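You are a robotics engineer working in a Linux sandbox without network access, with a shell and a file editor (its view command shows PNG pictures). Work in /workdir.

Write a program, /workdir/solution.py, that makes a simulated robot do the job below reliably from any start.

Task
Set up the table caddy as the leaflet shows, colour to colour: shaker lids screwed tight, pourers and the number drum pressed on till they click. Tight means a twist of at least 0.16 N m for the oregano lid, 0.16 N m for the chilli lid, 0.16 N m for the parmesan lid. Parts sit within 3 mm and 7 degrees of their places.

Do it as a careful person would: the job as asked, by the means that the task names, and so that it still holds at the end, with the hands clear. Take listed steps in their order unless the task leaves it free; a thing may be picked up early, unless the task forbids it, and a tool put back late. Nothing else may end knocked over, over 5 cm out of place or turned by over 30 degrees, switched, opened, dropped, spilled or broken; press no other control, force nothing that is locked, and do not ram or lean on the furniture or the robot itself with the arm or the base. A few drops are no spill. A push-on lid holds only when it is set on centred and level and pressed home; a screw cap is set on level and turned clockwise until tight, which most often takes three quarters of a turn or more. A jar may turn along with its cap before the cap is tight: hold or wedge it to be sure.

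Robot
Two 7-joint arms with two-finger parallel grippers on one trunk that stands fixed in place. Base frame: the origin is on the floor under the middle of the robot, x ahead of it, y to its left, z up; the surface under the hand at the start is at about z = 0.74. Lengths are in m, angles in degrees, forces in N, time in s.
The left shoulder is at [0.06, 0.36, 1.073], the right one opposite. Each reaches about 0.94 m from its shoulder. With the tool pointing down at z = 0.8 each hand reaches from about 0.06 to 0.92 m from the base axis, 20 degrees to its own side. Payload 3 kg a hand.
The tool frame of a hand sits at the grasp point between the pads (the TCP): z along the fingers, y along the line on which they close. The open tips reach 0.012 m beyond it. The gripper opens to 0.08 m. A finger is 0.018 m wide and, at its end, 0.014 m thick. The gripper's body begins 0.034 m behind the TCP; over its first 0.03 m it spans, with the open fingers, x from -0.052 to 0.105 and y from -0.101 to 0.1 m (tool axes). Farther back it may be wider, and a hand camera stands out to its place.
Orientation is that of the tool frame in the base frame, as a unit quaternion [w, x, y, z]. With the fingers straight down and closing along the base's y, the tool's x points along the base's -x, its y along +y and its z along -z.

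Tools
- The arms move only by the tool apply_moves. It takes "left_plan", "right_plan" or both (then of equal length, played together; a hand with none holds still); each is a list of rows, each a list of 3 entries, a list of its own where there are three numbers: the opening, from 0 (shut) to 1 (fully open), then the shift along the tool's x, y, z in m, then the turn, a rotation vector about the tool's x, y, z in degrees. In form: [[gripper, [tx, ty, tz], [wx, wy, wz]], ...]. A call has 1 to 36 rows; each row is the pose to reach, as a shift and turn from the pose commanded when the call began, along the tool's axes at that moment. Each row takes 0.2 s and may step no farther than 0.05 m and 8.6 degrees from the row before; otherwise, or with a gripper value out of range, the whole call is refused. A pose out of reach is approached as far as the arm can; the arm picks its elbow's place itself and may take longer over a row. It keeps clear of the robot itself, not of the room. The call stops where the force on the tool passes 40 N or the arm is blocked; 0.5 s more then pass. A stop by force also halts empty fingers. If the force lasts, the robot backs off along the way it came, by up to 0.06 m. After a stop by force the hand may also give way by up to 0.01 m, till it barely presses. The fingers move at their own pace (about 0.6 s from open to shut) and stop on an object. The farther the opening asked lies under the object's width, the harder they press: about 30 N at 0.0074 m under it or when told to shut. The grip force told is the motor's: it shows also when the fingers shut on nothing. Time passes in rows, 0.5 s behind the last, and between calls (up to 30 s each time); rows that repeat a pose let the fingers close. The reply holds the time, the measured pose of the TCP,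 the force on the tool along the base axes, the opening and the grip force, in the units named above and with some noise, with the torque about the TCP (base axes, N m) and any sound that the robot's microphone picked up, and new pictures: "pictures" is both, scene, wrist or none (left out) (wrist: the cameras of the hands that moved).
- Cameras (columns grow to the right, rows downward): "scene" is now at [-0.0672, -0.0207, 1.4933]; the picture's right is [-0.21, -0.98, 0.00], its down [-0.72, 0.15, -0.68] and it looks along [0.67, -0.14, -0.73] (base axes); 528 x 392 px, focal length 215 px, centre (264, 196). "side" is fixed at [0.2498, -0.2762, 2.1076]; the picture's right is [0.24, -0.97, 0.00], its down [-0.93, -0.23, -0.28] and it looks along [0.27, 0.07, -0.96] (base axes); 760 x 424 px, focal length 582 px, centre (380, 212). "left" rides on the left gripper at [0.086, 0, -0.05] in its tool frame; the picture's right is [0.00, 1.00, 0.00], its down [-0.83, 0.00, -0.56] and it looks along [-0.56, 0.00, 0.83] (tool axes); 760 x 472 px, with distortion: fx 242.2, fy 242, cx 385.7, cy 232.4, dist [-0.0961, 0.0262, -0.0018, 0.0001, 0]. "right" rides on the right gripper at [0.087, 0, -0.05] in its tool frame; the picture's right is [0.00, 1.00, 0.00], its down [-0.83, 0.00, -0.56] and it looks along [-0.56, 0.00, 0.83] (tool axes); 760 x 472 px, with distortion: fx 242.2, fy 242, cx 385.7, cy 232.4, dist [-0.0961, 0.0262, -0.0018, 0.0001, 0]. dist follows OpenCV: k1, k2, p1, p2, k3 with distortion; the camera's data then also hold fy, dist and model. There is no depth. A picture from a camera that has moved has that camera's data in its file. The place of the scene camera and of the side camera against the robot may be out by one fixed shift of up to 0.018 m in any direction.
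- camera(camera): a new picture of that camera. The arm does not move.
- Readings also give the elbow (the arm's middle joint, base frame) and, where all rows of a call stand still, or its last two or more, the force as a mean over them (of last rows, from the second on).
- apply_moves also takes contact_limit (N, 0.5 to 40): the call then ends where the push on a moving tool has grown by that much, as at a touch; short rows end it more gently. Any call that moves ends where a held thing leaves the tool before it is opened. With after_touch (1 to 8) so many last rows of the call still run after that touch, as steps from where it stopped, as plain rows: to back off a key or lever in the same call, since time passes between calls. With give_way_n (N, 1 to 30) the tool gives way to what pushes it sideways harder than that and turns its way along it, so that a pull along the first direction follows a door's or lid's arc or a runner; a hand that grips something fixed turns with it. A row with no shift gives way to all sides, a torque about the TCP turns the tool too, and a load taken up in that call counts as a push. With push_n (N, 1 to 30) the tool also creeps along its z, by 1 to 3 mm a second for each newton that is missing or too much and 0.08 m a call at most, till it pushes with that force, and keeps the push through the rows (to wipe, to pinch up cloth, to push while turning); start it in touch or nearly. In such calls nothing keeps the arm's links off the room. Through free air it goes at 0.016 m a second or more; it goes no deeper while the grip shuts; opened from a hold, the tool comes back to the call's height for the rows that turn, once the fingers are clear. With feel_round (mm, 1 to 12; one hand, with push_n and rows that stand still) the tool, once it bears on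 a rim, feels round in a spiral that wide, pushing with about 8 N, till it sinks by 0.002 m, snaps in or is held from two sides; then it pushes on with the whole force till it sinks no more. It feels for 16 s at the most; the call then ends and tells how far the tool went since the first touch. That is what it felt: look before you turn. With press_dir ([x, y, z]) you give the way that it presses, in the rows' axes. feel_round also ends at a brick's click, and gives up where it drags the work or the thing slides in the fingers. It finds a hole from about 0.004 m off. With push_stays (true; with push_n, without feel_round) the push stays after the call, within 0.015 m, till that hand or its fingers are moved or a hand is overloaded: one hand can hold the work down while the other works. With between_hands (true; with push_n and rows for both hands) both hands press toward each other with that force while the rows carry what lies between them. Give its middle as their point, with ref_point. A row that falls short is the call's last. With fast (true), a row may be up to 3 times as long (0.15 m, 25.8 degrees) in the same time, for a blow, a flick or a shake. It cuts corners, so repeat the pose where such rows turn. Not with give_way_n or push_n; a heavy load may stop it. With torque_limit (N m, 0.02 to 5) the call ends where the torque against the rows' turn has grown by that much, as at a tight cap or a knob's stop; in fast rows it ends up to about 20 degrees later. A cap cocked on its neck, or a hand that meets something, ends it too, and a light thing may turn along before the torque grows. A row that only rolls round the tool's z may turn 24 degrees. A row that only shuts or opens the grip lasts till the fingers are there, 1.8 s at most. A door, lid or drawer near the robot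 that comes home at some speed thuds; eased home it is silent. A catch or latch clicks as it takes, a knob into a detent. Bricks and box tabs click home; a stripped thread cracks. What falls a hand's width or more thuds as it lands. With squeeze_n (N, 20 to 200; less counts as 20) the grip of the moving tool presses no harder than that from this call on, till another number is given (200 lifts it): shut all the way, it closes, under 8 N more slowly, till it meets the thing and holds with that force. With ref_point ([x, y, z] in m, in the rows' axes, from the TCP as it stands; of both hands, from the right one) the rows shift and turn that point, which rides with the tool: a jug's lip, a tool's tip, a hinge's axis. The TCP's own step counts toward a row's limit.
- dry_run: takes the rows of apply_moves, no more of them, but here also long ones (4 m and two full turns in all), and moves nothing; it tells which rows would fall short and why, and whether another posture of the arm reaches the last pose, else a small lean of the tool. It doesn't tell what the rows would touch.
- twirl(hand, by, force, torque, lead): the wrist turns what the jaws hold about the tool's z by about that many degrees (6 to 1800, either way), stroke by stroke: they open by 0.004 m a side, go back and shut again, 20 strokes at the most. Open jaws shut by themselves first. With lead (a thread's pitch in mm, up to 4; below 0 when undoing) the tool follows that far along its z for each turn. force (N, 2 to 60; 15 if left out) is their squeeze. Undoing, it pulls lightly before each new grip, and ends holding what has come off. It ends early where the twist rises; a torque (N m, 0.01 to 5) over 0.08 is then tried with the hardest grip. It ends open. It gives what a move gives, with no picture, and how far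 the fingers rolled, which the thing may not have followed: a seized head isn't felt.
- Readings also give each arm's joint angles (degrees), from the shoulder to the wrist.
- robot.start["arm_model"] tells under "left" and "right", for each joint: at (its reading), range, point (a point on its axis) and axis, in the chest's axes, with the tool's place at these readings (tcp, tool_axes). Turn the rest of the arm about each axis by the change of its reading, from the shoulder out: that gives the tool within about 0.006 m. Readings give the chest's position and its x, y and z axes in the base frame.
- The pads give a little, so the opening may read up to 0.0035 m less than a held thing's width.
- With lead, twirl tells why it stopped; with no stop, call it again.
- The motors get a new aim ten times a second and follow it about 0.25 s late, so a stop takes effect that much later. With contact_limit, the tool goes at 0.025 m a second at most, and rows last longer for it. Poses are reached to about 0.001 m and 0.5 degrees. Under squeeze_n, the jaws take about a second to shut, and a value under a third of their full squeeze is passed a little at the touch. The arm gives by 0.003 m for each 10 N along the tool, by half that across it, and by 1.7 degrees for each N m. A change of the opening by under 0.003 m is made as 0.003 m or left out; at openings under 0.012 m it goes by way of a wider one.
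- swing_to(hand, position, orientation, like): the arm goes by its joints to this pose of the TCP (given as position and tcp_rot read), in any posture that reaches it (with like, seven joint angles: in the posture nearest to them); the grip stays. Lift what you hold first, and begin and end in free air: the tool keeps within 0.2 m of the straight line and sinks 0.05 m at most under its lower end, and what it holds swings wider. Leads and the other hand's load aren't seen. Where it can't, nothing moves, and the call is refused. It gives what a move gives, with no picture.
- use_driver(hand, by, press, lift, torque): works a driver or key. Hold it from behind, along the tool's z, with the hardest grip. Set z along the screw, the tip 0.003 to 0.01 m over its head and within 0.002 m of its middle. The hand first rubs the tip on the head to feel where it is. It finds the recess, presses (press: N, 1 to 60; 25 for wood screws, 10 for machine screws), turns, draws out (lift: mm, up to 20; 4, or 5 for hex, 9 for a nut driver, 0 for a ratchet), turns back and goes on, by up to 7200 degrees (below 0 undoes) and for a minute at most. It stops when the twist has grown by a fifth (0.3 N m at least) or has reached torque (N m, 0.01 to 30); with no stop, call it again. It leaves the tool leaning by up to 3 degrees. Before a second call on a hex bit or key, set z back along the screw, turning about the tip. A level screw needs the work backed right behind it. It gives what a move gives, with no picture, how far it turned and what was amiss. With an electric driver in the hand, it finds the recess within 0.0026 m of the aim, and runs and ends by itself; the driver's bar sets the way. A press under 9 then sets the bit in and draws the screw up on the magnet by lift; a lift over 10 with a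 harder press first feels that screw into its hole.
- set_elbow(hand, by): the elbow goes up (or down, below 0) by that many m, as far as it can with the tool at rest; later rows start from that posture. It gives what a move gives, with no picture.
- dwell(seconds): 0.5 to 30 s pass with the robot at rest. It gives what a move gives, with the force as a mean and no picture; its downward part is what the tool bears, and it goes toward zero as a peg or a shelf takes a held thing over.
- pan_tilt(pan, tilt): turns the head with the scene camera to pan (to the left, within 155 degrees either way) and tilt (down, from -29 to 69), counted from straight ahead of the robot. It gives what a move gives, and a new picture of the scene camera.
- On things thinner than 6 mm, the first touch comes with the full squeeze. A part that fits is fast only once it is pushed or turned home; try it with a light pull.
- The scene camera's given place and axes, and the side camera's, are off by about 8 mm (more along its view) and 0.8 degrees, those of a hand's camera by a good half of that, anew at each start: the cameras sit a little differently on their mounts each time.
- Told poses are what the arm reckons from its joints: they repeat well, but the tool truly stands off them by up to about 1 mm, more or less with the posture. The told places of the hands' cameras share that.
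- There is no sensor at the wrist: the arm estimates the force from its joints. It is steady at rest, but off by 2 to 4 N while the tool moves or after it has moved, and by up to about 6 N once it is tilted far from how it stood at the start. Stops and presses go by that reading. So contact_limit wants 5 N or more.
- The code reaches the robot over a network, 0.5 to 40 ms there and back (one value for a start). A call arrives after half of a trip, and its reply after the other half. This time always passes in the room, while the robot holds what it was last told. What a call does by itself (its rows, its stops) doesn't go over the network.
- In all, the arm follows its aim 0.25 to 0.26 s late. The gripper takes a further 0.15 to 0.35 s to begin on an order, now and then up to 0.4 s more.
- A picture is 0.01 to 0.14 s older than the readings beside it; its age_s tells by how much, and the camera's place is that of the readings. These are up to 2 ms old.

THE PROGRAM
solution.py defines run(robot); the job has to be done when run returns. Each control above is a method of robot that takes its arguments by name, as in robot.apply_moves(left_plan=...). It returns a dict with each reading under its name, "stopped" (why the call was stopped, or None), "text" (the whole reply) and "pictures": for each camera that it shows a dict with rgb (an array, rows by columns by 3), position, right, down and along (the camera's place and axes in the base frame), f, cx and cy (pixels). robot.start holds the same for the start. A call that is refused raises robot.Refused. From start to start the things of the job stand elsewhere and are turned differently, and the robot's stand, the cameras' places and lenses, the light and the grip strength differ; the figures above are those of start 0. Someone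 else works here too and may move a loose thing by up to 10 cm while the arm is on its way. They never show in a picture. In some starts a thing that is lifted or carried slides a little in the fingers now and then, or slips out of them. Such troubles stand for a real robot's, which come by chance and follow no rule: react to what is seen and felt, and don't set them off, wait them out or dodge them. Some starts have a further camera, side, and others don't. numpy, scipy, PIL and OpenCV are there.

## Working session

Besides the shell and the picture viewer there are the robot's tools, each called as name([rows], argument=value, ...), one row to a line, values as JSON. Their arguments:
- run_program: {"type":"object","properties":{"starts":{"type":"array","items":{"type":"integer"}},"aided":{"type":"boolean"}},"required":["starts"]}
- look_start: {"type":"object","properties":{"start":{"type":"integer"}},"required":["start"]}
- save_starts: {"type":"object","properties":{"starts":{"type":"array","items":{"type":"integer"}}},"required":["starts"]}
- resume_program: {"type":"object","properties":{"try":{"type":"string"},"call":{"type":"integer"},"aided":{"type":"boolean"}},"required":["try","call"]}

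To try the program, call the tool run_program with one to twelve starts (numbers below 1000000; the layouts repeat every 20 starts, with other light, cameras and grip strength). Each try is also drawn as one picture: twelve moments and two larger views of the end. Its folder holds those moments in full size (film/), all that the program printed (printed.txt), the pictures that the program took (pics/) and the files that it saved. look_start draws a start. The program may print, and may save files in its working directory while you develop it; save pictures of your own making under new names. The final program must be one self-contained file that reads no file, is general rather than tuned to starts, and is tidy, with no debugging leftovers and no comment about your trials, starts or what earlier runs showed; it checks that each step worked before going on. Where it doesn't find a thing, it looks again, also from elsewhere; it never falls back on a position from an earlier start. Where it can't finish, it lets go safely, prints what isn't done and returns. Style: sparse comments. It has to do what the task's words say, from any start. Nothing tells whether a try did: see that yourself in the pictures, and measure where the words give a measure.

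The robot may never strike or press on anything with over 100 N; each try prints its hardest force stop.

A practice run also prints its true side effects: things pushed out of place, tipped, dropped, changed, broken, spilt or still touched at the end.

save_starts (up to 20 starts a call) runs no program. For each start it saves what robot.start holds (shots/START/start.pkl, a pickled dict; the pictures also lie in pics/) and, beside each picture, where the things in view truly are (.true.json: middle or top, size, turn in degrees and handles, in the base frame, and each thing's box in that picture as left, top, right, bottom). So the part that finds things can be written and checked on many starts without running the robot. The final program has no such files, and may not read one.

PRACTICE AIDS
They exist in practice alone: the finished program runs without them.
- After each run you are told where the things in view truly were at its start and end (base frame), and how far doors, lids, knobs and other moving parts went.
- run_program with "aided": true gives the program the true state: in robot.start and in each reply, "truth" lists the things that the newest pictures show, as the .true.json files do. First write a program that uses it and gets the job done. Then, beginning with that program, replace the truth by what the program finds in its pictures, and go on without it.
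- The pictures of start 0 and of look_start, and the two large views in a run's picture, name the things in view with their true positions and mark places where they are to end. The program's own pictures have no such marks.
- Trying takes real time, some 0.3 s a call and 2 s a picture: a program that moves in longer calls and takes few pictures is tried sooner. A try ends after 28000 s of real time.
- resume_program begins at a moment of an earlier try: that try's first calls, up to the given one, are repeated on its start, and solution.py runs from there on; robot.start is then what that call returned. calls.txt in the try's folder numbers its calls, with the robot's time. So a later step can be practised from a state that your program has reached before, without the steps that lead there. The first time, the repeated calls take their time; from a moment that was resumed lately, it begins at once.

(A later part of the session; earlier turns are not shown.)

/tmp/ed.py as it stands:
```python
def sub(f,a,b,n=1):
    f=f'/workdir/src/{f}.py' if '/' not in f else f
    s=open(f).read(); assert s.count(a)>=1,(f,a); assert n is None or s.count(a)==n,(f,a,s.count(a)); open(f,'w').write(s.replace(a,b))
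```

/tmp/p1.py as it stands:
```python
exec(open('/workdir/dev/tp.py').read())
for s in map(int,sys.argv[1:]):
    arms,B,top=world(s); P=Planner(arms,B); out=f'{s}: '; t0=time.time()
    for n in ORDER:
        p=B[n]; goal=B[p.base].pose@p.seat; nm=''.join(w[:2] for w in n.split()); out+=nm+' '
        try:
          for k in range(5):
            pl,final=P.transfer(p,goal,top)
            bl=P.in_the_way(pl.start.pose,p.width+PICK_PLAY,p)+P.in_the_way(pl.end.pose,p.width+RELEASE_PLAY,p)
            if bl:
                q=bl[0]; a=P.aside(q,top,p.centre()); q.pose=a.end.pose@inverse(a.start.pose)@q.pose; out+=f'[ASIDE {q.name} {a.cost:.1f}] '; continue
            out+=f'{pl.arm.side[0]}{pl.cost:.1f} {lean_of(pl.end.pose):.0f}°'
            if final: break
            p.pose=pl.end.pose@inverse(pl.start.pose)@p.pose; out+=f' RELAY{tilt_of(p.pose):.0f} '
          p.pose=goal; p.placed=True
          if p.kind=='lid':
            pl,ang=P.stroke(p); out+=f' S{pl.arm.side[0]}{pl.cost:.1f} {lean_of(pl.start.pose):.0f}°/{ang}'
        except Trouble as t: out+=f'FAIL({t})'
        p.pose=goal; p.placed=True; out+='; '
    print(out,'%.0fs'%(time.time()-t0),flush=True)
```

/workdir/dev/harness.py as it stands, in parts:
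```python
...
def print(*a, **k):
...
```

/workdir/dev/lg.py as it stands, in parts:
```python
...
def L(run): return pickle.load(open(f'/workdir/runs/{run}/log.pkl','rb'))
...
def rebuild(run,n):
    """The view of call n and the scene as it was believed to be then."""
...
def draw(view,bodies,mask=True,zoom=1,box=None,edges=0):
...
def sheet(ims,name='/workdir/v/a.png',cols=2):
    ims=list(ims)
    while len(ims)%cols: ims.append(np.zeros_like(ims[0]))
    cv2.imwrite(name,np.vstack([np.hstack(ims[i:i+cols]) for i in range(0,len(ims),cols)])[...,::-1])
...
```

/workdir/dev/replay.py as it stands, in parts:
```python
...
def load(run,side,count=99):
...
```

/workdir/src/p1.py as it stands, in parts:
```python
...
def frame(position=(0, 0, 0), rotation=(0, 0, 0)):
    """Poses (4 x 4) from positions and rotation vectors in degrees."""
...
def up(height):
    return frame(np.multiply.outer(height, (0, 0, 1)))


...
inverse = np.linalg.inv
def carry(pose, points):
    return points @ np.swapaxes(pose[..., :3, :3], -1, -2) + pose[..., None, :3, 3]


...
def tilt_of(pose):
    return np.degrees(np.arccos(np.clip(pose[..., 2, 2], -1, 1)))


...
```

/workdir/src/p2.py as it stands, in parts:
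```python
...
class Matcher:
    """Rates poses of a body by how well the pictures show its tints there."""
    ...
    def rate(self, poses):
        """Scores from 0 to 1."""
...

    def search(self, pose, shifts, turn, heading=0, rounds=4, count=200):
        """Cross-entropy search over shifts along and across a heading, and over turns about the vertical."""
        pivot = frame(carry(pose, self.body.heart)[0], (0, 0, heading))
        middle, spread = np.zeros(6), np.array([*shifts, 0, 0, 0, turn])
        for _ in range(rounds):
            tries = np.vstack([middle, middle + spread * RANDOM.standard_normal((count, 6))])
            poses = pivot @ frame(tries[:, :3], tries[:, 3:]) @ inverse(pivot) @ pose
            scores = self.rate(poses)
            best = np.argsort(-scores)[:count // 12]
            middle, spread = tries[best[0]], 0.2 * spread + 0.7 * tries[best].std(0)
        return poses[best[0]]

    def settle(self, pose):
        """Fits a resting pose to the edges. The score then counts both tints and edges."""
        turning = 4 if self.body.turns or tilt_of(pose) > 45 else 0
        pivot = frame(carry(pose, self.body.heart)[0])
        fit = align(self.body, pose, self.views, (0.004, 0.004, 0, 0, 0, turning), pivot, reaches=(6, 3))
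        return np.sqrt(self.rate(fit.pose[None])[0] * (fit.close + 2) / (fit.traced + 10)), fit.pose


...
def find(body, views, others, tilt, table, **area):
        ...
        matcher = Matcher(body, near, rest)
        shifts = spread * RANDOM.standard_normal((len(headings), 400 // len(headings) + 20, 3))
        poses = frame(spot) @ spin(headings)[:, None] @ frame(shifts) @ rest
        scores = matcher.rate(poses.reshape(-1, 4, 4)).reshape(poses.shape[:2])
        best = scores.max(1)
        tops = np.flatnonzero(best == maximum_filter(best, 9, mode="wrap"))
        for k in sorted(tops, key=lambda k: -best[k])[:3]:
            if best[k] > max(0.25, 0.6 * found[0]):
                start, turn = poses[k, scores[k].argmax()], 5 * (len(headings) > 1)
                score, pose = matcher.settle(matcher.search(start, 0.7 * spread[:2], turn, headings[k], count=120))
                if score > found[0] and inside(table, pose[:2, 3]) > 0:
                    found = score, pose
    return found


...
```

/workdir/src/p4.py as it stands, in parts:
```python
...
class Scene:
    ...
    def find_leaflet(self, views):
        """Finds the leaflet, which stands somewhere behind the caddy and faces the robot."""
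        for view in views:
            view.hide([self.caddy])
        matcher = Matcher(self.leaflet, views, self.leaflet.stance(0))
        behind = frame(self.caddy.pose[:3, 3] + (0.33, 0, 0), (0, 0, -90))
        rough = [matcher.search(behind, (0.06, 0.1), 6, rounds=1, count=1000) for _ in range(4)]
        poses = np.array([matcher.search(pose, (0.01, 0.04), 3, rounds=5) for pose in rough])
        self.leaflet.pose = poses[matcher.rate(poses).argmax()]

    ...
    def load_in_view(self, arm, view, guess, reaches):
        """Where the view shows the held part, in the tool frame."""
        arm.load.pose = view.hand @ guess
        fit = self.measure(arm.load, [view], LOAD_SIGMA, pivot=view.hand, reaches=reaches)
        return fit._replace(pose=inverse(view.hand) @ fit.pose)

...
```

```bash
cd /workdir; sed -n 120,394p src/p1.py
```

```text
        flat = np.hypot(np.maximum(x, 0), np.maximum(y, 0)) + np.minimum(np.maximum(x, y), 0) - self.r
        tall = np.maximum(self.low - overhang - points[..., 2], points[..., 2] - self.high)
        return np.hypot(np.maximum(flat, 0), np.maximum(tall, 0)) + np.minimum(np.maximum(flat, tall), 0)

    def corners(self):
        if self.r:
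            rim = contour(0, 0, self.r, self.r / 2)[0]
        else:
            rim = np.array([(x, y, 0) for x in (-self.a, self.a) for y in (-self.b, self.b)])
        return np.vstack([rim + (0, 0, self.low), rim + (0, 0, self.high)])

    def skin(self):
        rim = contour(self.a, self.b, self.r, 0.013)[0]
        heights = np.linspace(self.low, self.high, 2 + int((self.high - self.low) / 0.013))
        return np.vstack([rim + (0, 0, z) for z in heights])

    def marks(self, spacing):
        """Sample points of the tinted faces as (tint, points, normals)."""
        rim, normals = contour(self.a, self.b, self.r, spacing)
        if self.side:
            count = max(2, round((self.high - self.low) / spacing))
            for z in self.low + (np.arange(count) + 0.5) * (self.high - self.low) / count:
                yield self.side, rim + (0, 0, z), normals
        if self.ends:
            face = np.vstack([0.85 * rim, 0.45 * rim[::2]])
            for z, way in ((self.low, -1), (self.high, 1)):
                yield self.ends, face + (0, 0, z), np.tile((0, 0, way), (len(face), 1))

    def outline(self, eye):
        """Borders of the tinted region as seen from eye, as (points, tangents, outward directions)."""
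        rim, normals = contour(self.a, self.b, self.r, 0.002)
        tangents = np.cross((0, 0, 1), normals)
        facing = (unit(eye - rim - (0, 0, self.high)) * normals).sum(1)
        for z, way in ((self.low, -1), (self.high, 1)):
            if self.ends and (eye[2] - z) * way > 0:
                shown = facing < 0
                yield rim[shown] + (0, 0, z), tangents[shown], normals[shown]
            elif self.side:
                shown = facing > 0.05
                yield rim[shown] + (0, 0, z), tangents[shown], np.tile((0, 0, way), (shown.sum(), 1))
        if not self.side:
            return
        if self.r:
            half = np.arccos(min(1, self.r / np.hypot(*eye[:2])))
            angles = np.arctan2(eye[1], eye[0]) + np.array([-half, half] if half else [])
            flanks = [(self.r * n, n) for n in np.stack([np.cos(angles), np.sin(angles), 0 * angles], 1)]
        else:
            flanks = []
            for x, y in ((1, 1), (1, -1), (-1, 1), (-1, -1)):
                sees_x, sees_y = eye[0] * x > self.a, eye[1] * y > self.b
                if sees_x != sees_y:
                    flanks.append((np.array([x * self.a, y * self.b, 0]), (0, y, 0) if sees_x else (x, 0, 0)))
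        heights = np.arange(self.low + 0.001, self.high, 0.002)[:, None] * (0, 0, 1)
        for foot, normal in flanks:
            yield foot + heights, np.tile((0, 0, 1), (len(heights), 1)), np.tile(normal, (len(heights), 1))


class Body:
    """A thing on the table. Its frame sits in the middle of its base, with z along its axis.

    turns: how many turns about that axis look alike (0: all). tilts: the tilts of the axis that it can rest at.
    """

    def __init__(self, name, solids, turns=0, tilts=(0,)):
        self.name, self.kind = name, name.split()[-1]
        self.solids, self.turns, self.tilts = solids, turns, tilts
        self.pose, self.placed, self.base = None, False, None
        self.corners = np.vstack([solid.corners() for solid in solids])
        self.height = self.corners[:, 2].max()
        self.radius = np.hypot(*self.corners[:, :2].T).max()
        self.key = max(solids, key=lambda solid: (solid.side not in (None, "filled", "white"), solid.side == "white"))
        self.heart = np.array([[0, 0, (self.key.low + self.key.high) / 2]])

    @property
    def loose(self):
        return self.base is not None and not self.placed

    def stance(self, tilt):
        """The pose at rest on the table, centred on the origin, with the axis tilted toward x."""
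        rest = pitch(tilt) @ spin(90 * (tilt > 0 and self.key.a > self.key.b)) @ frame(-self.heart[0])
        return up(TABLE - carry(rest, self.corners)[:, 2].min()) @ rest

    def tipped(self, tilt):
        """The pose that it would rest in at another tilt, on the same spot."""
        heading = np.degrees(np.arctan2(self.pose[1, 2], self.pose[0, 2]))
        return frame(carry(self.pose, self.heart)[0] * (1, 1, 0), (0, 0, heading)) @ self.stance(tilt)

    def centre(self):
        return carry(self.pose, up(self.height / 2)[:3, 3])[0]

    def gap(self, points):
        local = carry(inverse(self.pose).astype(points.dtype), points)
        return np.min([solid.gap(local, bool(self.pose[2, 2] > 0.9)) for solid in self.solids], 0)

    def marks(self):
        spacing = max(0.007, self.radius / 8, self.height / 12)
        return [mark for solid in self.solids for mark in solid.marks(spacing)]

    def surround(self, pose):
        """Marks of the bare table just round the body."""
        corners = carry(pose, self.corners)
        angles = np.radians(np.arange(0, 360, 15))
        ways = np.stack([np.cos(angles), np.sin(angles)], 1)
        ring = cv2.convexHull((corners[:, None, :2] + 0.007 * ways).reshape(-1, 2).astype(np.float32))[:, 0]
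        ring = np.vstack([ring, ring[:1]])
        run = np.r_[0, np.linalg.norm(np.diff(ring, axis=0), axis=1).cumsum()]
        stops = np.linspace(0, run[-1], 32, endpoint=False)
        points = np.stack([np.interp(stops, run, ring[:, 0]), np.interp(stops, run, ring[:, 1]), 0 * stops + TABLE], 1)
        outward = unit(np.cross(np.roll(points, -1, 0) - np.roll(points, 1, 0), (0, 0, 1)))
        normals = unit(outward * min(0.04, corners[:, 2].max() - TABLE) + (0, 0, 0.007))
        return "table", carry(inverse(pose), points), normals @ pose[:3, :3]

    def outline(self, eye):
        for solid in self.solids:
            if solid.side == self.key.side or solid.ends:
                for piece in solid.outline(eye):
                    yield (solid.side or solid.ends, *piece)


class Caddy(Body):
    def __init__(self, parts):
        super().__init__("table caddy", [Solid(0, DECK, a=0.135, b=0.084, side="wood")], turns=1)
        self.parts = parts

    @property
    def empty(self):
        return [name for name in WELLS if not self.parts[name].placed]

    def marks(self):
        grid = np.stack(np.meshgrid(np.linspace(-0.129, 0.129, 13), np.linspace(-0.079, 0.079, 9), [DECK]), -1)
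        grid = grid.reshape(-1, 3)
        marks = []
        for name, (x, y, a, b, r) in WELLS.items():
            grid = grid[Solid(0, 1, r, a, b).gap(grid - (x, y, 0)) > 0.002]
            colour = COLOURS.get(name.split()[0])
            if colour and len(self.empty) == len(WELLS):
                marks.append((colour, contour(0, 0, 0.009, 1)[0] + (x, y, WELL_FLOOR)))
        return [(tint, points, np.tile((0, 0, 1), (len(points), 1))) for tint, points in [("wood", grid)] + marks]

    def outline(self, eye):
        rim, normals = contour(self.key.a, self.key.b, 0, 0.004)
        far = ((eye - rim) * normals).sum(1) < 0
        yield "wood", rim[far] + (0, 0, DECK), np.cross((0, 0, 1), normals[far]), normals[far]
        for name in self.empty:
            x, y, a, b, r = WELLS[name]
            rim, normals = contour(a, b, r, 0.003)
            yield "light", rim + (x, y, DECK), np.cross((0, 0, 1), normals), -normals


class Leaflet(Body):
    """The tent card, with its printed face toward -y."""

    def __init__(self):
        slabs = [Solid(z, z + 0.0265, a=0.21, b=0.0965 * (1 - z / 0.265), side="white")
                 for z in np.arange(10) * 0.0265]
        super().__init__("leaflet", slabs, turns=1)

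    def marks(self):
        x, part = np.meshgrid(np.linspace(-0.203, 0.203, 15), (0.02, 0.1, 0.25, 0.45, 0.7, 0.97))
        points = np.stack([x, -0.0965 * (1 - part), 0.265 * part], -1).reshape(-1, 3)
        return [("white", points, np.tile((0, -0.94, 0.34), (len(points), 1)))]


def finger_pieces(opening, spacing):
    """Points on the convex pieces of both fingers."""
    pieces = []
    for low, high in ((-0.008, 0.012), (-0.021, -0.008), (-0.034, -0.021)):
        x, part, z = box_points((-0.009, 0, low), (0.009, 0.016, high), spacing).T
        inner, outer = (np.interp(z, (-0.021, -0.008, 0.012), ys) for ys in ((0.005, 0, 0), (0.026, 0.017, 0.014)))
        y = opening / 2 + inner + (outer - inner) * part / 0.016
        pieces += [np.stack([x, y, z], 1), np.stack([x, -y, z], 1)]
    return pieces


def tip_depth(lean):
    """How far the fingertips of a leaning hand reach below the TCP."""
    return 0.012 * np.cos(np.radians(lean)) + 0.009 * abs(np.sin(np.radians(lean)))


PALM = [box_points(low, high, spacing) for low, high, spacing in (
    ((-0.019, -0.102, -0.05), (0.019, 0.1, -0.034), 0.01), ((-0.024, -0.103, -0.105), (0.024, 0.1, -0.05), 0.013))]
HAND = np.vstack(PALM + [
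    box_points((-0.052, -0.017, -0.085), (-0.028, 0.017, -0.048), 0.01),
    carry(frame((0.087, 0, -0.05), (0, -34, 0)), box_points((-0.0125,) * 3, (0.0125,) * 3, 0.009)),
    np.linspace((0.02, 0, -0.08), (0.08, 0, -0.052), 10),
    box_points((-0.045, -0.045, -0.16), (0.045, 0.085, -0.115), 0.02)])


Grip = namedtuple("Grip", "pose width cost")


class Part(Body):
    """A body that goes onto a base: seat is its place there, and entry how far it sinks to get there.

    width: how wide it is where it was last gripped. faint: it is there, though close pictures show it poorly.
    progress: how far a lid had turned, and how far it had sunk, after each stroke.
    """

    def __init__(self, name, solids, width, base=None, seat=0, entry=DECK - WELL_FLOOR, **traits):
        super().__init__(name, solids, **traits)
        self.width, self.base, self.entry = width, base or "table caddy", entry
        self.relayed = self.tight = self.faint = self.dropped = self.skewed = False
        self.progress = None
        self.seat = up(seat) if base else frame((*WELLS[name][:2], WELL_FLOOR))
        self.skin = np.vstack([solid.skin() for solid in solids])
        self.grips = []

    def allow(self, heights, leans, offsets=(0,), best=10, cost=0, width=None):
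        """Adds the ways to hold it that keep the palm and the camera off it and the fingertips off the table."""
        width = width or self.width
        for height, lean, offset in product(heights, leans, offsets):
            if abs(lean) < 45:
                height = max(height, tip_depth(lean) + 0.002)
            else:
                offset -= np.sign(lean) * max(0, tip_depth(90 - abs(lean)) + 0.002 - width / 2)
            pose = frame((offset, 0, height)) @ tool(0, lean)
            if min(solid.gap(carry(pose, HAND)).min() for solid in self.solids) > 0.003:
                self.grips.append(Grip(pose, width, cost + abs(lean - best) / 30 + 10 * abs(offset)))
        return self

    def allow_fallen(self, *heights):
        """Adds grips from the side, for when it has fallen over."""
        return self.allow(heights, SIDE_LEANS, best=60, cost=8, width=2 * self.key.r)

    def allow_skewed(self):
        """Adds grips that take it askew, for when it lies where the palm has no room square to it."""
        self.skewed = True
        length = self.key.high if self.kind == "pourer" else self.height
        sideways = [grip for grip in self.grips if tilt_of(grip.pose) < 120]
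        for grip, skew in product(sideways, (-55, -38, -20, 20, 38, 55)):
            cos, sin = np.cos(np.radians(skew)), abs(np.sin(np.radians(skew)))
            width = min(grip.width * cos + length * sin, (grip.width + 0.018 * sin) / cos)
            pose = frame(grip.pose[:3, 3], (skew, 0, 0)) @ frame(-grip.pose[:3, 3]) @ grip.pose
            if width < 0.06:
                self.grips.append(Grip(pose, width, grip.cost + 8 + abs(skew) / 20))


def make_parts():
    """The parts in the order in which they are looked for, the most distinct ones first."""
    parts = [Part("napkin bundle", [
        Solid(0, 0.036, a=0.05, b=0.015, side="white"), Solid(0.036, 0.06, a=0.05, b=0.015, side="blue"),
        Solid(0.06, 0.085, a=0.05, b=0.015, side="white", ends="white")], 0.03, turns=2)
        .allow([0.075], range(-40, 21, 10), np.arange(-4, 5) * 0.008, best=0)]
    for fill in SPICES:
        colour = COLOURS[fill]
        parts.append(Part(fill + " lid", [Solid(0, 0.016, 0.0225, side=colour, ends=colour)], 0.045,
                          fill + " shaker", 0.069, 0.007).allow([0], (-40, -30, -20, -10, 0, 10, 18, 25)))
    for fill in LIQUIDS:
        parts.append(Part(fill + " cruet", [
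            Solid(0.005, 0.0365, 0.024, side="filled"), Solid(0.0365, 0.064, 0.0243, side=COLOURS[fill]),
            Solid(0.064, 0.085, 0.024, side="filled"), Solid(0, 0.095, 0.024),
            Solid(0.095, 0.108, 0.019), Solid(0.108, 0.13, 0.011)], 0.022)
            .allow([0.123], range(-20, 31, 10), best=15).allow_fallen(0.05, 0.065))
    for fill in SPICES:
        parts.append(Part(fill + " shaker", [
            Solid(0.005, 0.031, 0.022, side="filled"), Solid(0.031, 0.047, 0.0223, side=COLOURS[fill]),
            Solid(0.047, 0.058, 0.022, side="filled"), Solid(0.057, 0.057, 0.0194, ends=FILLINGS[fill]),
            Solid(0, 0.064, 0.022), Solid(0.064, 0.076, 0.019)], 0.044)
            .allow((0.062, 0.068), range(-40, 41, 10)).allow_fallen(0.04, 0.054))
    for fill in LIQUIDS:
        parts.append(Part(fill + " pourer", [
            Solid(0, 0.019, 0.015, side=COLOURS[fill], ends=COLOURS[fill]),
            Solid(0.024, 0.052, 0.001, side="filled"), Solid(0.019, 0.052, 0.0023)], 0.03,
            fill + " cruet", 0.117, 0.013, tilts=(90, 111)).allow([0.011], SIDE_LEANS, best=45))
    parts.append(Part("number post", [
        Solid(0, 0.13, a=0.01, b=0.01, side="wood", ends="wood"), Solid(0.13, 0.142, 0.004, side="yellow")], 0.02,
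        turns=4, tilts=(90,)).allow([0.118], range(-20, 31, 10))
        .allow((0.015, 0.04, 0.065, 0.085, 0.1, 0.118), SIDE_LEANS, best=45))
    parts.append(Part("number drum", [Solid(0, 0.04, 0.021, side="white", ends="white")], 0.042,
                      "number post", 0.13, 0.012).allow([0.026], range(-30, 31, 10)).allow_fallen(0.026))
    parts.append(Part("toothpick dispenser", [
        Solid(0, 0.05, 0.016, side="white"), Solid(0.05, 0.064, 0.013, side="filled"),
        Solid(0.05, 0.072, 0.016)], 0.032)
        .allow([0.054], range(-40, 41, 10)).allow_fallen(0.036, 0.054))
    return {part.name: part for part in parts}
```

```bash
cd /workdir; python3 dev/x_load.py; cat > /tmp/t1.py <<'E'
import sys; sys.argv=['x']
exec(open('/workdir/dev/lg.py').read())
ims=[]
for n in (132,135):
    v,sc,k=rebuild('034_start135',n)
    p=sc.bodies['napkin bundle']
    ims.append(draw(v,[p],mask=False))
sheet(ims)
E
python3 /tmp/t1.py
```

```text
cruet 244 seen [0.69 0.7  0.81] ratio [0.73 0.77 0.84 0.95 0.98]
pourer 251 seen [0.07 0.32 0.88] ratio [0.   0.   0.23 0.7  0.87]
bundle 123 seen [0.3  0.5  0.66] ratio [0.73 0.75 0.84 0.92 0.96]
post 176 seen [0.01 0.37 0.91] ratio [0.16 0.22 0.55 0.68 0.77]
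drum 141 seen [0.   0.27 0.52] ratio [0.11 0.32 0.39 0.67 0.96]
shaker 360 seen [0.32 0.58 0.84] ratio [0.75 0.81 0.88 0.94 0.99]
lid 534 seen [0.   0.4  0.58] ratio [0.44 0.59 0.73 0.89 1.04]
dispenser 122 seen [0.47 0.63 0.76] ratio [0.36 0.38 0.61 0.77 0.93]
026_start56 733 parmesan lid 0.79 0.59 390.0 0
026_start56 735 parmesan lid 0.76 0.59 347.9 0
026_start56 835 oregano lid 0.33 0.67 390.5 0
026_start56 837 oregano lid 0.5 0.67 350.1 0
026_start56 841 oregano lid 0.43 0.67 349.6 0
026_start56 927 toothpick dispenser 0.0 0.0 525.1 0
026_start56 946 toothpick dispenser 0.64 0.73 359.2 0
026_start56 948 toothpick dispenser 0.76 0.73 345.8 0
033_start126 199 chilli shaker 0.14 0.81 14.7 0
033_start128 263 oregano shaker 0.46 0.53 5.3 1
033_start129 274 oregano shaker 0.04 0.63 11.7 2
034_start135 135 napkin bundle 0.26 0.65 42.7 39
```

View /workdir/v/a.png

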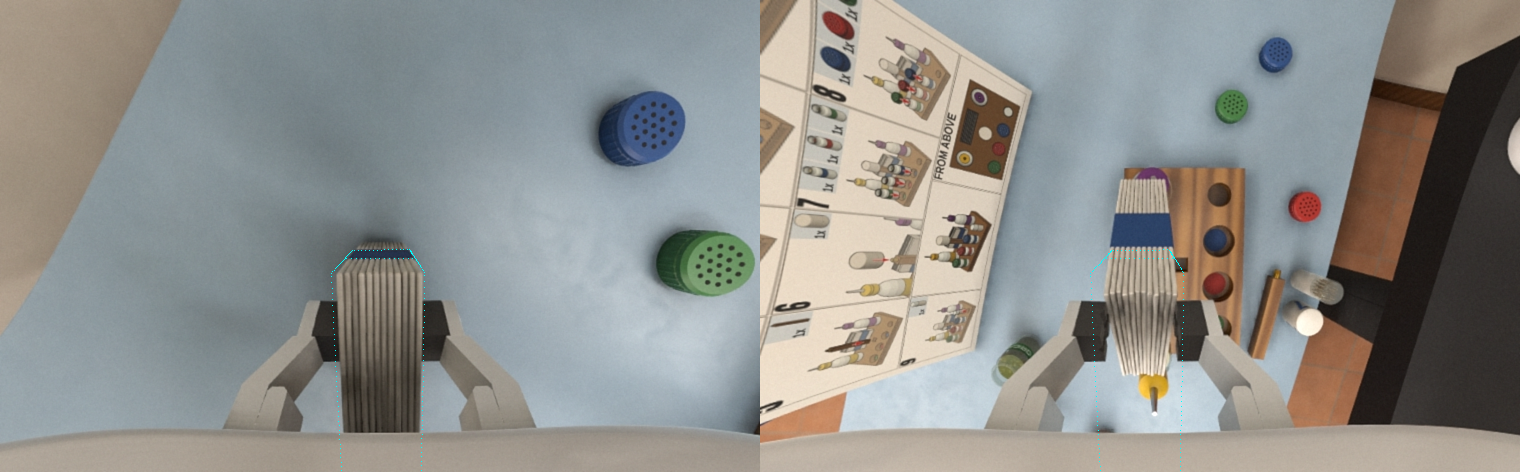

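```bash
cd /workdir; cp -r src src_bak_034; cat > /tmp/e1.py <<'E'
exec(open('/tmp/ed.py').read())
sub('p2','''    def search(self, pose, shifts, turn, heading=0, rounds=4, count=200):
        """Cross-entropy search over shifts along and across a heading, and over turns about the vertical."""
        pivot = frame(carry(pose, self.body.heart)[0], (0, 0, heading))
        middle, spread = np.zeros(6), np.array([*shifts, 0, 0, 0, turn])
''','''    def search(self, pose, spread, pivot=None, rounds=4, count=200):
        """Cross-entropy search round a pose. spread: how far it may be off, along and about pivot's axes."""
        pivot = frame(carry(pose, self.body.heart)[0]) if pivot is None else pivot
        middle, spread = np.zeros(6), np.array(spread)
''')
sub('p2','''                start, turn = poses[k, scores[k].argmax()], 5 * (len(headings) > 1)
                score, pose = matcher.settle(matcher.search(start, 0.7 * spread[:2], turn, headings[k], count=120))
''','''                start, sigma = poses[k, scores[k].argmax()], (*0.7 * spread, 0, 0, 5 * (len(headings) > 1))
                pivot = frame(carry(start, body.heart)[0], (0, 0, headings[k]))
                score, pose = matcher.settle(matcher.search(start, sigma, pivot, count=120))
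''')
sub('p4','''        rough = [matcher.search(behind, (0.06, 0.1), 6, rounds=1, count=1000) for _ in range(4)]
        poses = np.array([matcher.search(pose, (0.01, 0.04), 3, rounds=5) for pose in rough])
''','''        rough = [matcher.search(behind, (0.06, 0.1, 0, 0, 0, 6), rounds=1, count=1000) for _ in range(4)]
        poses = np.array([matcher.search(pose, (0.01, 0.04, 0, 0, 0, 3), rounds=5) for pose in rough])
''')
E
python3 /tmp/e1.py; grep -n "\.search(" src/*.py dev/*.py | cut -c1-160
cat > dev/x_slide.py <<'E'
import sys; A=sys.argv[1:]; sys.argv=['x']
exec(open('/workdir/dev/lg.py').read())
import multiprocessing as mp
def one(run):
    out=[]; looks=L(run)['looks']; closed={}
    for i,k in enumerate(looks):
        if k['phase'].startswith('closed'): closed[k['side']]=[k['n'],None]; continue
        if not k['load'] or k['side'] not in closed or k['phase'][:4] not in ('seat','down'): continue
        c=closed[k['side']]
        class Ar: pass
        if c[1] is None:
            v0,s0,k0=rebuild(run,c[0]); a=Ar(); a.load=s0.bodies[k['load']]
            f=s0.load_in_view(a,v0,k['grasp'],(3,2)); f=s0.load_in_view(a,v0,f.pose,(3,2))
            r0=Matcher(a.load,[v0]).rate((v0.hand@f.pose)[None])[0]
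            c[1]=(f,r0,k['grasp'])
        seen,r0,g0=c[1]
        v,sc,_=rebuild(run,k['n']); a=Ar(); p=a.load=sc.bodies[k['load']]
        guess=seen.pose@inverse(g0)@k['grasp'] if False else k['grasp']@inverse(g0)@seen.pose
        f=sc.load_in_view(a,v,guess,(3,2)); m=Matcher(p,[v]); r1=m.rate((v.hand@f.pose)[None])[0]
        t=k['truth'].get(p.name); err=np.linalg.norm(carry(v.hand@k['grasp'],up(p.height/2)[:3,3])[0]-t['centre'])*1e3 if t else -1
        dt=abs(tilt_of(v.hand@k['grasp'])-t['tilt']) if t else -1
        row=dict(run=run,n=k['n'],kind=p.kind,s0=seen.share,r0=r0,s1=f.share,r1=r1,err=err,dt=dt,w=k['opening'])
        if f.share<.8*seen.share or r1<.8*r0:
            best=m.search(v.hand@guess,(.015,0,.015,0,25,0),v.hand,rounds=5,count=300)
            w=sc.load_in_view(a,v,inverse(v.hand)@best,(10,6,3,2))
            g=w.pose@inverse(guess)@k['grasp']
            row.update(s2=w.share,t2=w.traced,r2=m.rate((v.hand@w.pose)[None])[0],rb=m.rate(best[None])[0],
              moved=np.linalg.norm(carry(g,p.corners)-carry(k['grasp'],p.corners),axis=1).max()*1e3,
              err2=np.linalg.norm(carry(v.hand@g,up(p.height/2)[:3,3])[0]-t['centre'])*1e3 if t else -1)
        out.append(row)
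    return out
runs=sorted(d.split('/')[-2] for a in A for d in glob.glob(f'/workdir/runs/{a}*/log.pkl'))
with mp.Pool(2) as P: rows=sum(P.map(one,runs,1),[])
pickle.dump(rows,open('/tmp/slide.pkl','wb')); print(len(rows))
E
time python3 dev/x_slide.py 031 033 034
```

```text
src/p2.py:221:                score, pose = matcher.settle(matcher.search(start, sigma, pivot, count=120))
src/p4.py:52:        rough = [matcher.search(behind, (0.06, 0.1, 0, 0, 0, 6), rounds=1, count=1000) for _ in range(4)]
src/p4.py:53:        poses = np.array([matcher.search(pose, (0.01, 0.04, 0, 0, 0, 3), rounds=5) for pose in rough])
dev/sum.py:8:        m=re.search(r'confirm (.*) True (\d\.\d+)/(\d\.\d+) moved (\d+)',l)
dev/sum.py:12:        if re.search(r'TRACEBACK|TURN OVER|DETOUR|UNSEEN|PRINT|RECOVER|HUNT|hunted|confirm.*(False|moved \d\d|moved [6-9])|REFUSED|aside|drawn|cpu
dev/x_load.py:8:        m=re.search(r'  pick (.*) (left|right) cost',l)
dev/x_load.py:10:        m=re.search(r'seen (\d\.\d+)/(\d+)',l)
dev/x_off.py:5:        m=re.search(r' pick .* (left|right) cost',l)
dev/x_off.py:8:        m=re.search(r'true off x (\S+) y (\S+)',l)
1061
real	1m49.764s
user	3m24.704s
sys	0m10.711s
```

```bash
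cd /workdir; cat > /tmp/t2.py <<'E'
import pickle,numpy as np,collections
rows=pickle.load(open('/tmp/slide.pkl','rb'))
by=collections.defaultdict(list)
for r in rows: by[r['kind']].append(r)
for k,v in by.items():
    ok=[r for r in v if r['err']<4 and r['dt']<6]
    print(k,len(ok),'r0',np.percentile([r['r0'] for r in ok],[0,5,50]).round(2),'colour ratio',np.percentile([r['r1']/r['r0'] for r in ok],[0,1,5,50]).round(2),'edge',np.percentile([r['s1']/max(.01,r['s0']) for r in ok],[0,1,5,50]).round(2), 'searched',sum('s2' in r for r in ok))
f=lambda r:' '.join(f'{k}={v:.2f}' if isinstance(v,(float,np.floating)) else str(v) for k,v in r.items())
print('BAD')
for r in rows:
    if not(r['err']<4 and r['dt']<6): print(f(r))
print('FALSE')
for r in rows:
    if r['err']<4 and r['dt']<6 and 's2' in r and r['moved']>3 and r['s2']>r['s1']+.1: print(f(r))
E
python3 /tmp/t2.py
```

```text
cruet 151 r0 [0.63 0.71 0.87] colour ratio [0.96 0.97 0.99 1.05] edge [0.73 0.76 0.84 0.97] searched 4
pourer 145 r0 [0.64 0.85 0.95] colour ratio [0.62 0.63 0.74 0.92] edge [0.   0.08 0.29 0.86] searched 56
bundle 75 r0 [0.62 0.75 0.85] colour ratio [0.63 0.66 0.74 0.96] edge [0.79 0.79 0.82 0.96] searched 11
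post 89 r0 [0.16 0.17 0.47] colour ratio [0.32 0.33 0.43 1.01] edge [0.12 0.16 0.49 0.8 ] searched 54
drum 71 r0 [0.81 0.81 0.87] colour ratio [0.84 0.9  0.98 1.  ] edge [0.11 0.25 0.36 0.87] searched 29
shaker 213 r0 [0.52 0.58 0.74] colour ratio [0.87 0.92 0.95 1.03] edge [0.13 0.79 0.87 0.99] searched 4
lid 215 r0 [0.51 0.61 0.88] colour ratio [0.75 0.77 0.91 1.02] edge [0.45 0.61 0.75 1.04] searched 21
dispenser 76 r0 [0.97 0.98 0.99] colour ratio [0.96 0.98 1.   1.  ] edge [0.36 0.39 0.61 0.93] searched 27
BAD
031_start110 210 drum s0=0.52 r0=0.84 s1=0.52 r1=0.83 err=1.66 dt=178.92 w=0.04
031_start110 212 drum s0=0.52 r0=0.84 s1=0.52 r1=0.83 err=1.43 dt=178.90 w=0.04
031_start110 216 drum s0=0.52 r0=0.84 s1=0.52 r1=0.83 err=1.41 dt=178.92 w=0.04
031_start110 220 drum s0=0.52 r0=0.84 s1=0.52 r1=0.83 err=0.73 dt=178.93 w=0.04
031_start110 224 drum s0=0.52 r0=0.84 s1=0.50 r1=0.83 err=1.35 dt=178.91 w=0.04
031_start110 228 drum s0=0.52 r0=0.84 s1=0.50 r1=0.83 err=1.49 dt=178.94 w=0.04
031_start110 232 drum s0=0.52 r0=0.84 s1=0.48 r1=0.83 err=1.83 dt=178.92 w=0.04
031_start110 236 drum s0=0.52 r0=0.84 s1=0.50 r1=0.83 err=1.38 dt=178.92 w=0.04
031_start110 240 drum s0=0.52 r0=0.84 s1=0.50 r1=0.83 err=1.35 dt=178.93 w=0.04
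031_start110 244 drum s0=0.52 r0=0.84 s1=0.52 r1=0.83 err=1.44 dt=178.94 w=0.04
031_start110 248 drum s0=0.52 r0=0.84 s1=0.52 r1=0.83 err=1.70 dt=178.93 w=0.04
031_start110 252 drum s0=0.52 r0=0.84 s1=0.50 r1=0.83 err=1.12 dt=178.91 w=0.04
031_start110 256 drum s0=0.52 r0=0.84 s1=0.50 r1=0.83 err=1.63 dt=178.91 w=0.04
031_start110 260 drum s0=0.52 r0=0.84 s1=0.50 r1=0.82 err=1.70 dt=178.95 w=0.04
031_start110 264 drum s0=0.52 r0=0.84 s1=0.52 r1=0.83 err=1.81 dt=178.92 w=0.04
031_start110 268 drum s0=0.52 r0=0.84 s1=0.50 r1=0.83 err=0.84 dt=178.91 w=0.04
031_start110 272 drum s0=0.52 r0=0.84 s1=0.48 r1=0.83 err=1.45 dt=178.95 w=0.04
031_start110 276 drum s0=0.52 r0=0.84 s1=0.52 r1=0.83 err=1.34 dt=178.92 w=0.04
031_start110 280 drum s0=0.52 r0=0.84 s1=0.50 r1=0.83 err=1.76 dt=178.95 w=0.04
031_start110 284 drum s0=0.52 r0=0.84 s1=0.50 r1=0.83 err=1.64 dt=178.91 w=0.04
031_start110 369 shaker s0=0.87 r0=0.89 s1=0.10 r1=0.46 err=4.33 dt=0.11 w=0.04 s2=0.84 107 r2=0.95 rb=0.95 moved=4.50 err2=1.54
033_start126 199 shaker s0=0.81 r0=0.79 s1=0.06 r1=0.16 err=14.75 dt=0.21 w=0.04 s2=0.16 110 r2=0.98 rb=0.99 moved=43.69 err2=32.56
033_start128 263 shaker s0=0.53 r0=0.58 s1=0.14 r1=0.47 err=5.34 dt=0.86 w=0.04 s2=0.37 91 r2=0.55 rb=0.58 moved=6.22 err2=0.39
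033_start129 274 shaker s0=0.63 r0=0.62 s1=0.04 r1=0.39 err=11.71 dt=1.96 w=0.04 s2=0.22 106 r2=0.85 rb=0.86 moved=38.61 err2=27.75
034_start135 135 bundle s0=0.65 r0=0.74 s1=0.01 r1=0.30 err=42.67 dt=38.61 w=0.03 s2=0.39 168 r2=0.96 rb=0.96 moved=101.16 err2=15.61
034_start139 204 shaker s0=0.80 r0=0.69 s1=0.08 r1=0.57 err=4.55 dt=0.07 w=0.04 s2=0.14 109 r2=0.98 rb=0.99 moved=93.78 err2=71.44
FALSE
031_start115 114 pourer s0=0.45 r0=0.85 s1=0.00 r1=0.53 err=0.77 dt=0.25 w=0.03 s2=0.11 28 r2=0.66 rb=0.78 moved=33.82 err2=9.01
034_start136 160 pourer s0=0.71 r0=0.95 s1=0.13 r1=0.60 err=0.90 dt=0.08 w=0.03 s2=0.23 56 r2=0.77 rb=0.91 moved=53.10 err2=35.18
034_start136 406 lid s0=0.49 r0=0.84 s1=0.28 r1=0.82 err=1.13 dt=0.23 w=0.04 s2=0.42 83 r2=0.96 rb=0.98 moved=35.50 err2=35.12
034_start140 116 pourer s0=0.47 r0=0.86 s1=0.00 r1=0.53 err=0.75 dt=0.84 w=0.03 s2=0.25 65 r2=0.86 rb=0.90 moved=66.46 err2=40.97
```

```bash
cd /workdir; for x in "033_start126 195 215" "033_start129 270 290" "034_start139 200 214"; do set -- $x; echo == $1; awk -v a=$2 -v b=$3 '{n=substr($1,2)+0; if(n>=a&&n<=b) print}' runs/$1/dev.txt | cut -c1-170 | grep -v caddy; done; python3 dev/lg.py 033_start126 195 200 "chilli shaker" | cut -c1-150; python3 dev/lg.py 033_start129 270 274 "oregano shaker" | cut -c1-150
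```

```text
== 033_start126
[195 263s]   grasp [-0.3  0.7 -0.2] tilt 0.1/0 seen 0.81/105 [ 0.2 -0.6  0.1  0.  -0.1  0. ]
[197 268s] PRINT chilli shaker: it slipped
[197 268s] RECOVER
[197 268s]   set down
[199 272s]    load 0.06/95 [ 1.2 -0.   0.3  0.   0.7  0. ] [-0.1  0.5 14.7] tilt 0.2/0
[199 272s]    load 0.14/96 [ 2.  -0.1  1.6  0.  -0.3 -0. ] [-0.1  0.5 14.7] tilt 0.2/0
[200 273s]    > apply_moves stopped in row 4 (left hand): the force on the tool passed its limit at 40 N (the readings are from after the stop); the commanded pose is now
[201 274s]   lower h=13.9 stop dev [0.5 0.3] F [ 1.6  0.1 -0.1] true off x 267.5 y -157.1 z 0.778 tilt 0
[207 283s] HUNT chilli shaker
[212 290s]  hunted [ 0.9 -0.5  0. ] tilt 0.0/0
[212 290s] ===== chilli shaker
[212 290s]  pick chilli shaker left cost 2.2 lean 30>30 head -110>-46
[214 297s]    confirm chilli shaker True 0.70/0.70 moved 1 [0.7 0.8 0. ] tilt 0.0/0
== 033_start129
[270 345s]    load 0.63/100 [-0.1  0.1  0.1  0.  -0.  -0. ] [ 0.4 -1.2 -0.1] tilt 0.2/0
[271 347s] PRINT oregano shaker: it slipped
[271 347s] RECOVER
[271 347s]   set down
[274 351s]    load 0.04/91 [-0.1  0.  -0.1  0.  -0.  -0. ] [-1.4  0.5 11.6] tilt 0.0/2
[274 351s]    load 0.04/91 [-0.1  0.  -0.1  0.  -0.  -0. ] [-1.4  0.5 11.6] tilt 0.0/2
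[276 354s]   lower h=12.2 stop dev [0.7 0.3] F [1.7 1.  2.1] true off x -281.4 y -186.6 z 0.779 tilt 2
[281 359s] HUNT oregano shaker
[286 366s]  hunted [ 1.4 -0.1  0. ] tilt 0.0/0
[286 366s] ===== oregano shaker
[286 366s]  pick oregano shaker left cost 1.7 lean 0>0 head 30>62
[289 372s]    confirm oregano shaker True 0.52/0.52 moved 2 [-0.9  0.2  0. ] tilt 0.0/0
== 034_start139
[200 274s]   closed w=0.0425 [ 0.  -0.5  0. ] tilt 0.0/0
[201 274s]   grasp [-0.1 -0.5  0.1] tilt 0.1/0 seen 0.80/99 [ 0.3  0.2 -0.4 -0.  -0.3 -0. ]
[204 278s]    load 0.08/99 [-0.4  0.  -0.9 -0.   0.3 -0. ] [-0.7  0.2  4.5] tilt 0.1/0
[204 278s]    load 0.89/104 [ 2.5  0.1  3.1  0.   0.4 -0. ] [-0.7  0.2  4.5] tilt 0.1/0
[206 280s]    load 0.88/104 [ 0.  0. -0.  0. -0.  0.] [-0.8 -0.2  0.3] tilt 0.2/0
[208 284s]   lower h=0.1 stop dev [-0.1 -0.1] F [ 1.6  1.9 -0.1] true off x 0.4 y 0.1 z 0.786 tilt 0
[211 286s] ===== parmesan shaker
[211 286s]  pick parmesan shaker right cost 1.4 lean 30>30 head 150>139
195 camera left 
        chilli shaker [0.478, 0.234, 0.778] yaw 81.0 tilt 0
196 apply_moves left 5 rows last 0.00 [-0.1    0.    -0.173] [ 0. -0.  0.] {} -> [0.478 0.235 1.007] lean 30 head -110 w 0.0426 F [0.6, 0.7, -1.7] q [
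        chilli shaker [0.477, 0.235, 0.977] yaw 81.0 tilt 0
197 swing_to left  -> [ 0.534 -0.072  1.008] lean 30 head -46 w 0.0358 F [1.4, 3.0, -3.1] q [ 40.  11.   3. 126.   6.  13.  -8.] 
        chilli shaker [0.534, -0.072, 0.963] yaw 145.0 tilt 1
198 swing_to left  -> [0.478 0.235 0.978] lean 30 head -110 w 0.0358 F [2.3, 0.8, -1.1] q [  14.   -7.   -7.  142.   34.   57. -125.] 
        chilli shaker [0.478, 0.235, 0.933] yaw 81.0 tilt 0
199 camera left 
        chilli shaker [0.478, 0.235, 0.933] yaw 81.0 tilt 0
200 apply_moves left 4 rows last 0.00 [0.079 0.    0.137] [ 0.  0. -0.] {} -> [0.477 0.233 0.823] lean 30 head -110 w 0.0358 F [1.8, 1.3, -1.4] q [  1
        chilli shaker [0.477, 0.233, 0.778] yaw 81.0 tilt 0
270 camera left 
        oregano shaker [0.77, 0.096, 0.978] yaw -117.0 tilt 0
271 apply_moves left 5 rows last 0.00 [0.028 0.001 0.16 ] [ 0.   0.1 -0. ] {} -> [0.771 0.095 0.846] lean 10 head -128 w 0.0357 F [0.9, -0.7, -0.4] q 
        oregano shaker [0.772, 0.094, 0.804] yaw -119.0 tilt 3
272 apply_moves left 4 rows last 0.00 [-0.028 -0.    -0.16 ] [ 0.  0. -0.] {} -> [0.771 0.095 1.008] lean 10 head -128 w 0.0357 F [-0.1, 1.4, 0.2] q [
        oregano shaker [0.772, 0.095, 0.966] yaw -119.0 tilt 3
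273 swing_to left  -> [ 0.467 -0.055  1.008] lean 10 head -120 w 0.0357 F [0.7, 0.7, -0.1] q [ 40.   8.   3. 118.  12.  52. -84.] 
        oregano shaker [0.468, -0.056, 0.966] yaw -111.0 tilt 2
274 camera left 
        oregano shaker [0.468, -0.056, 0.966] yaw -111.0 tilt 2
```

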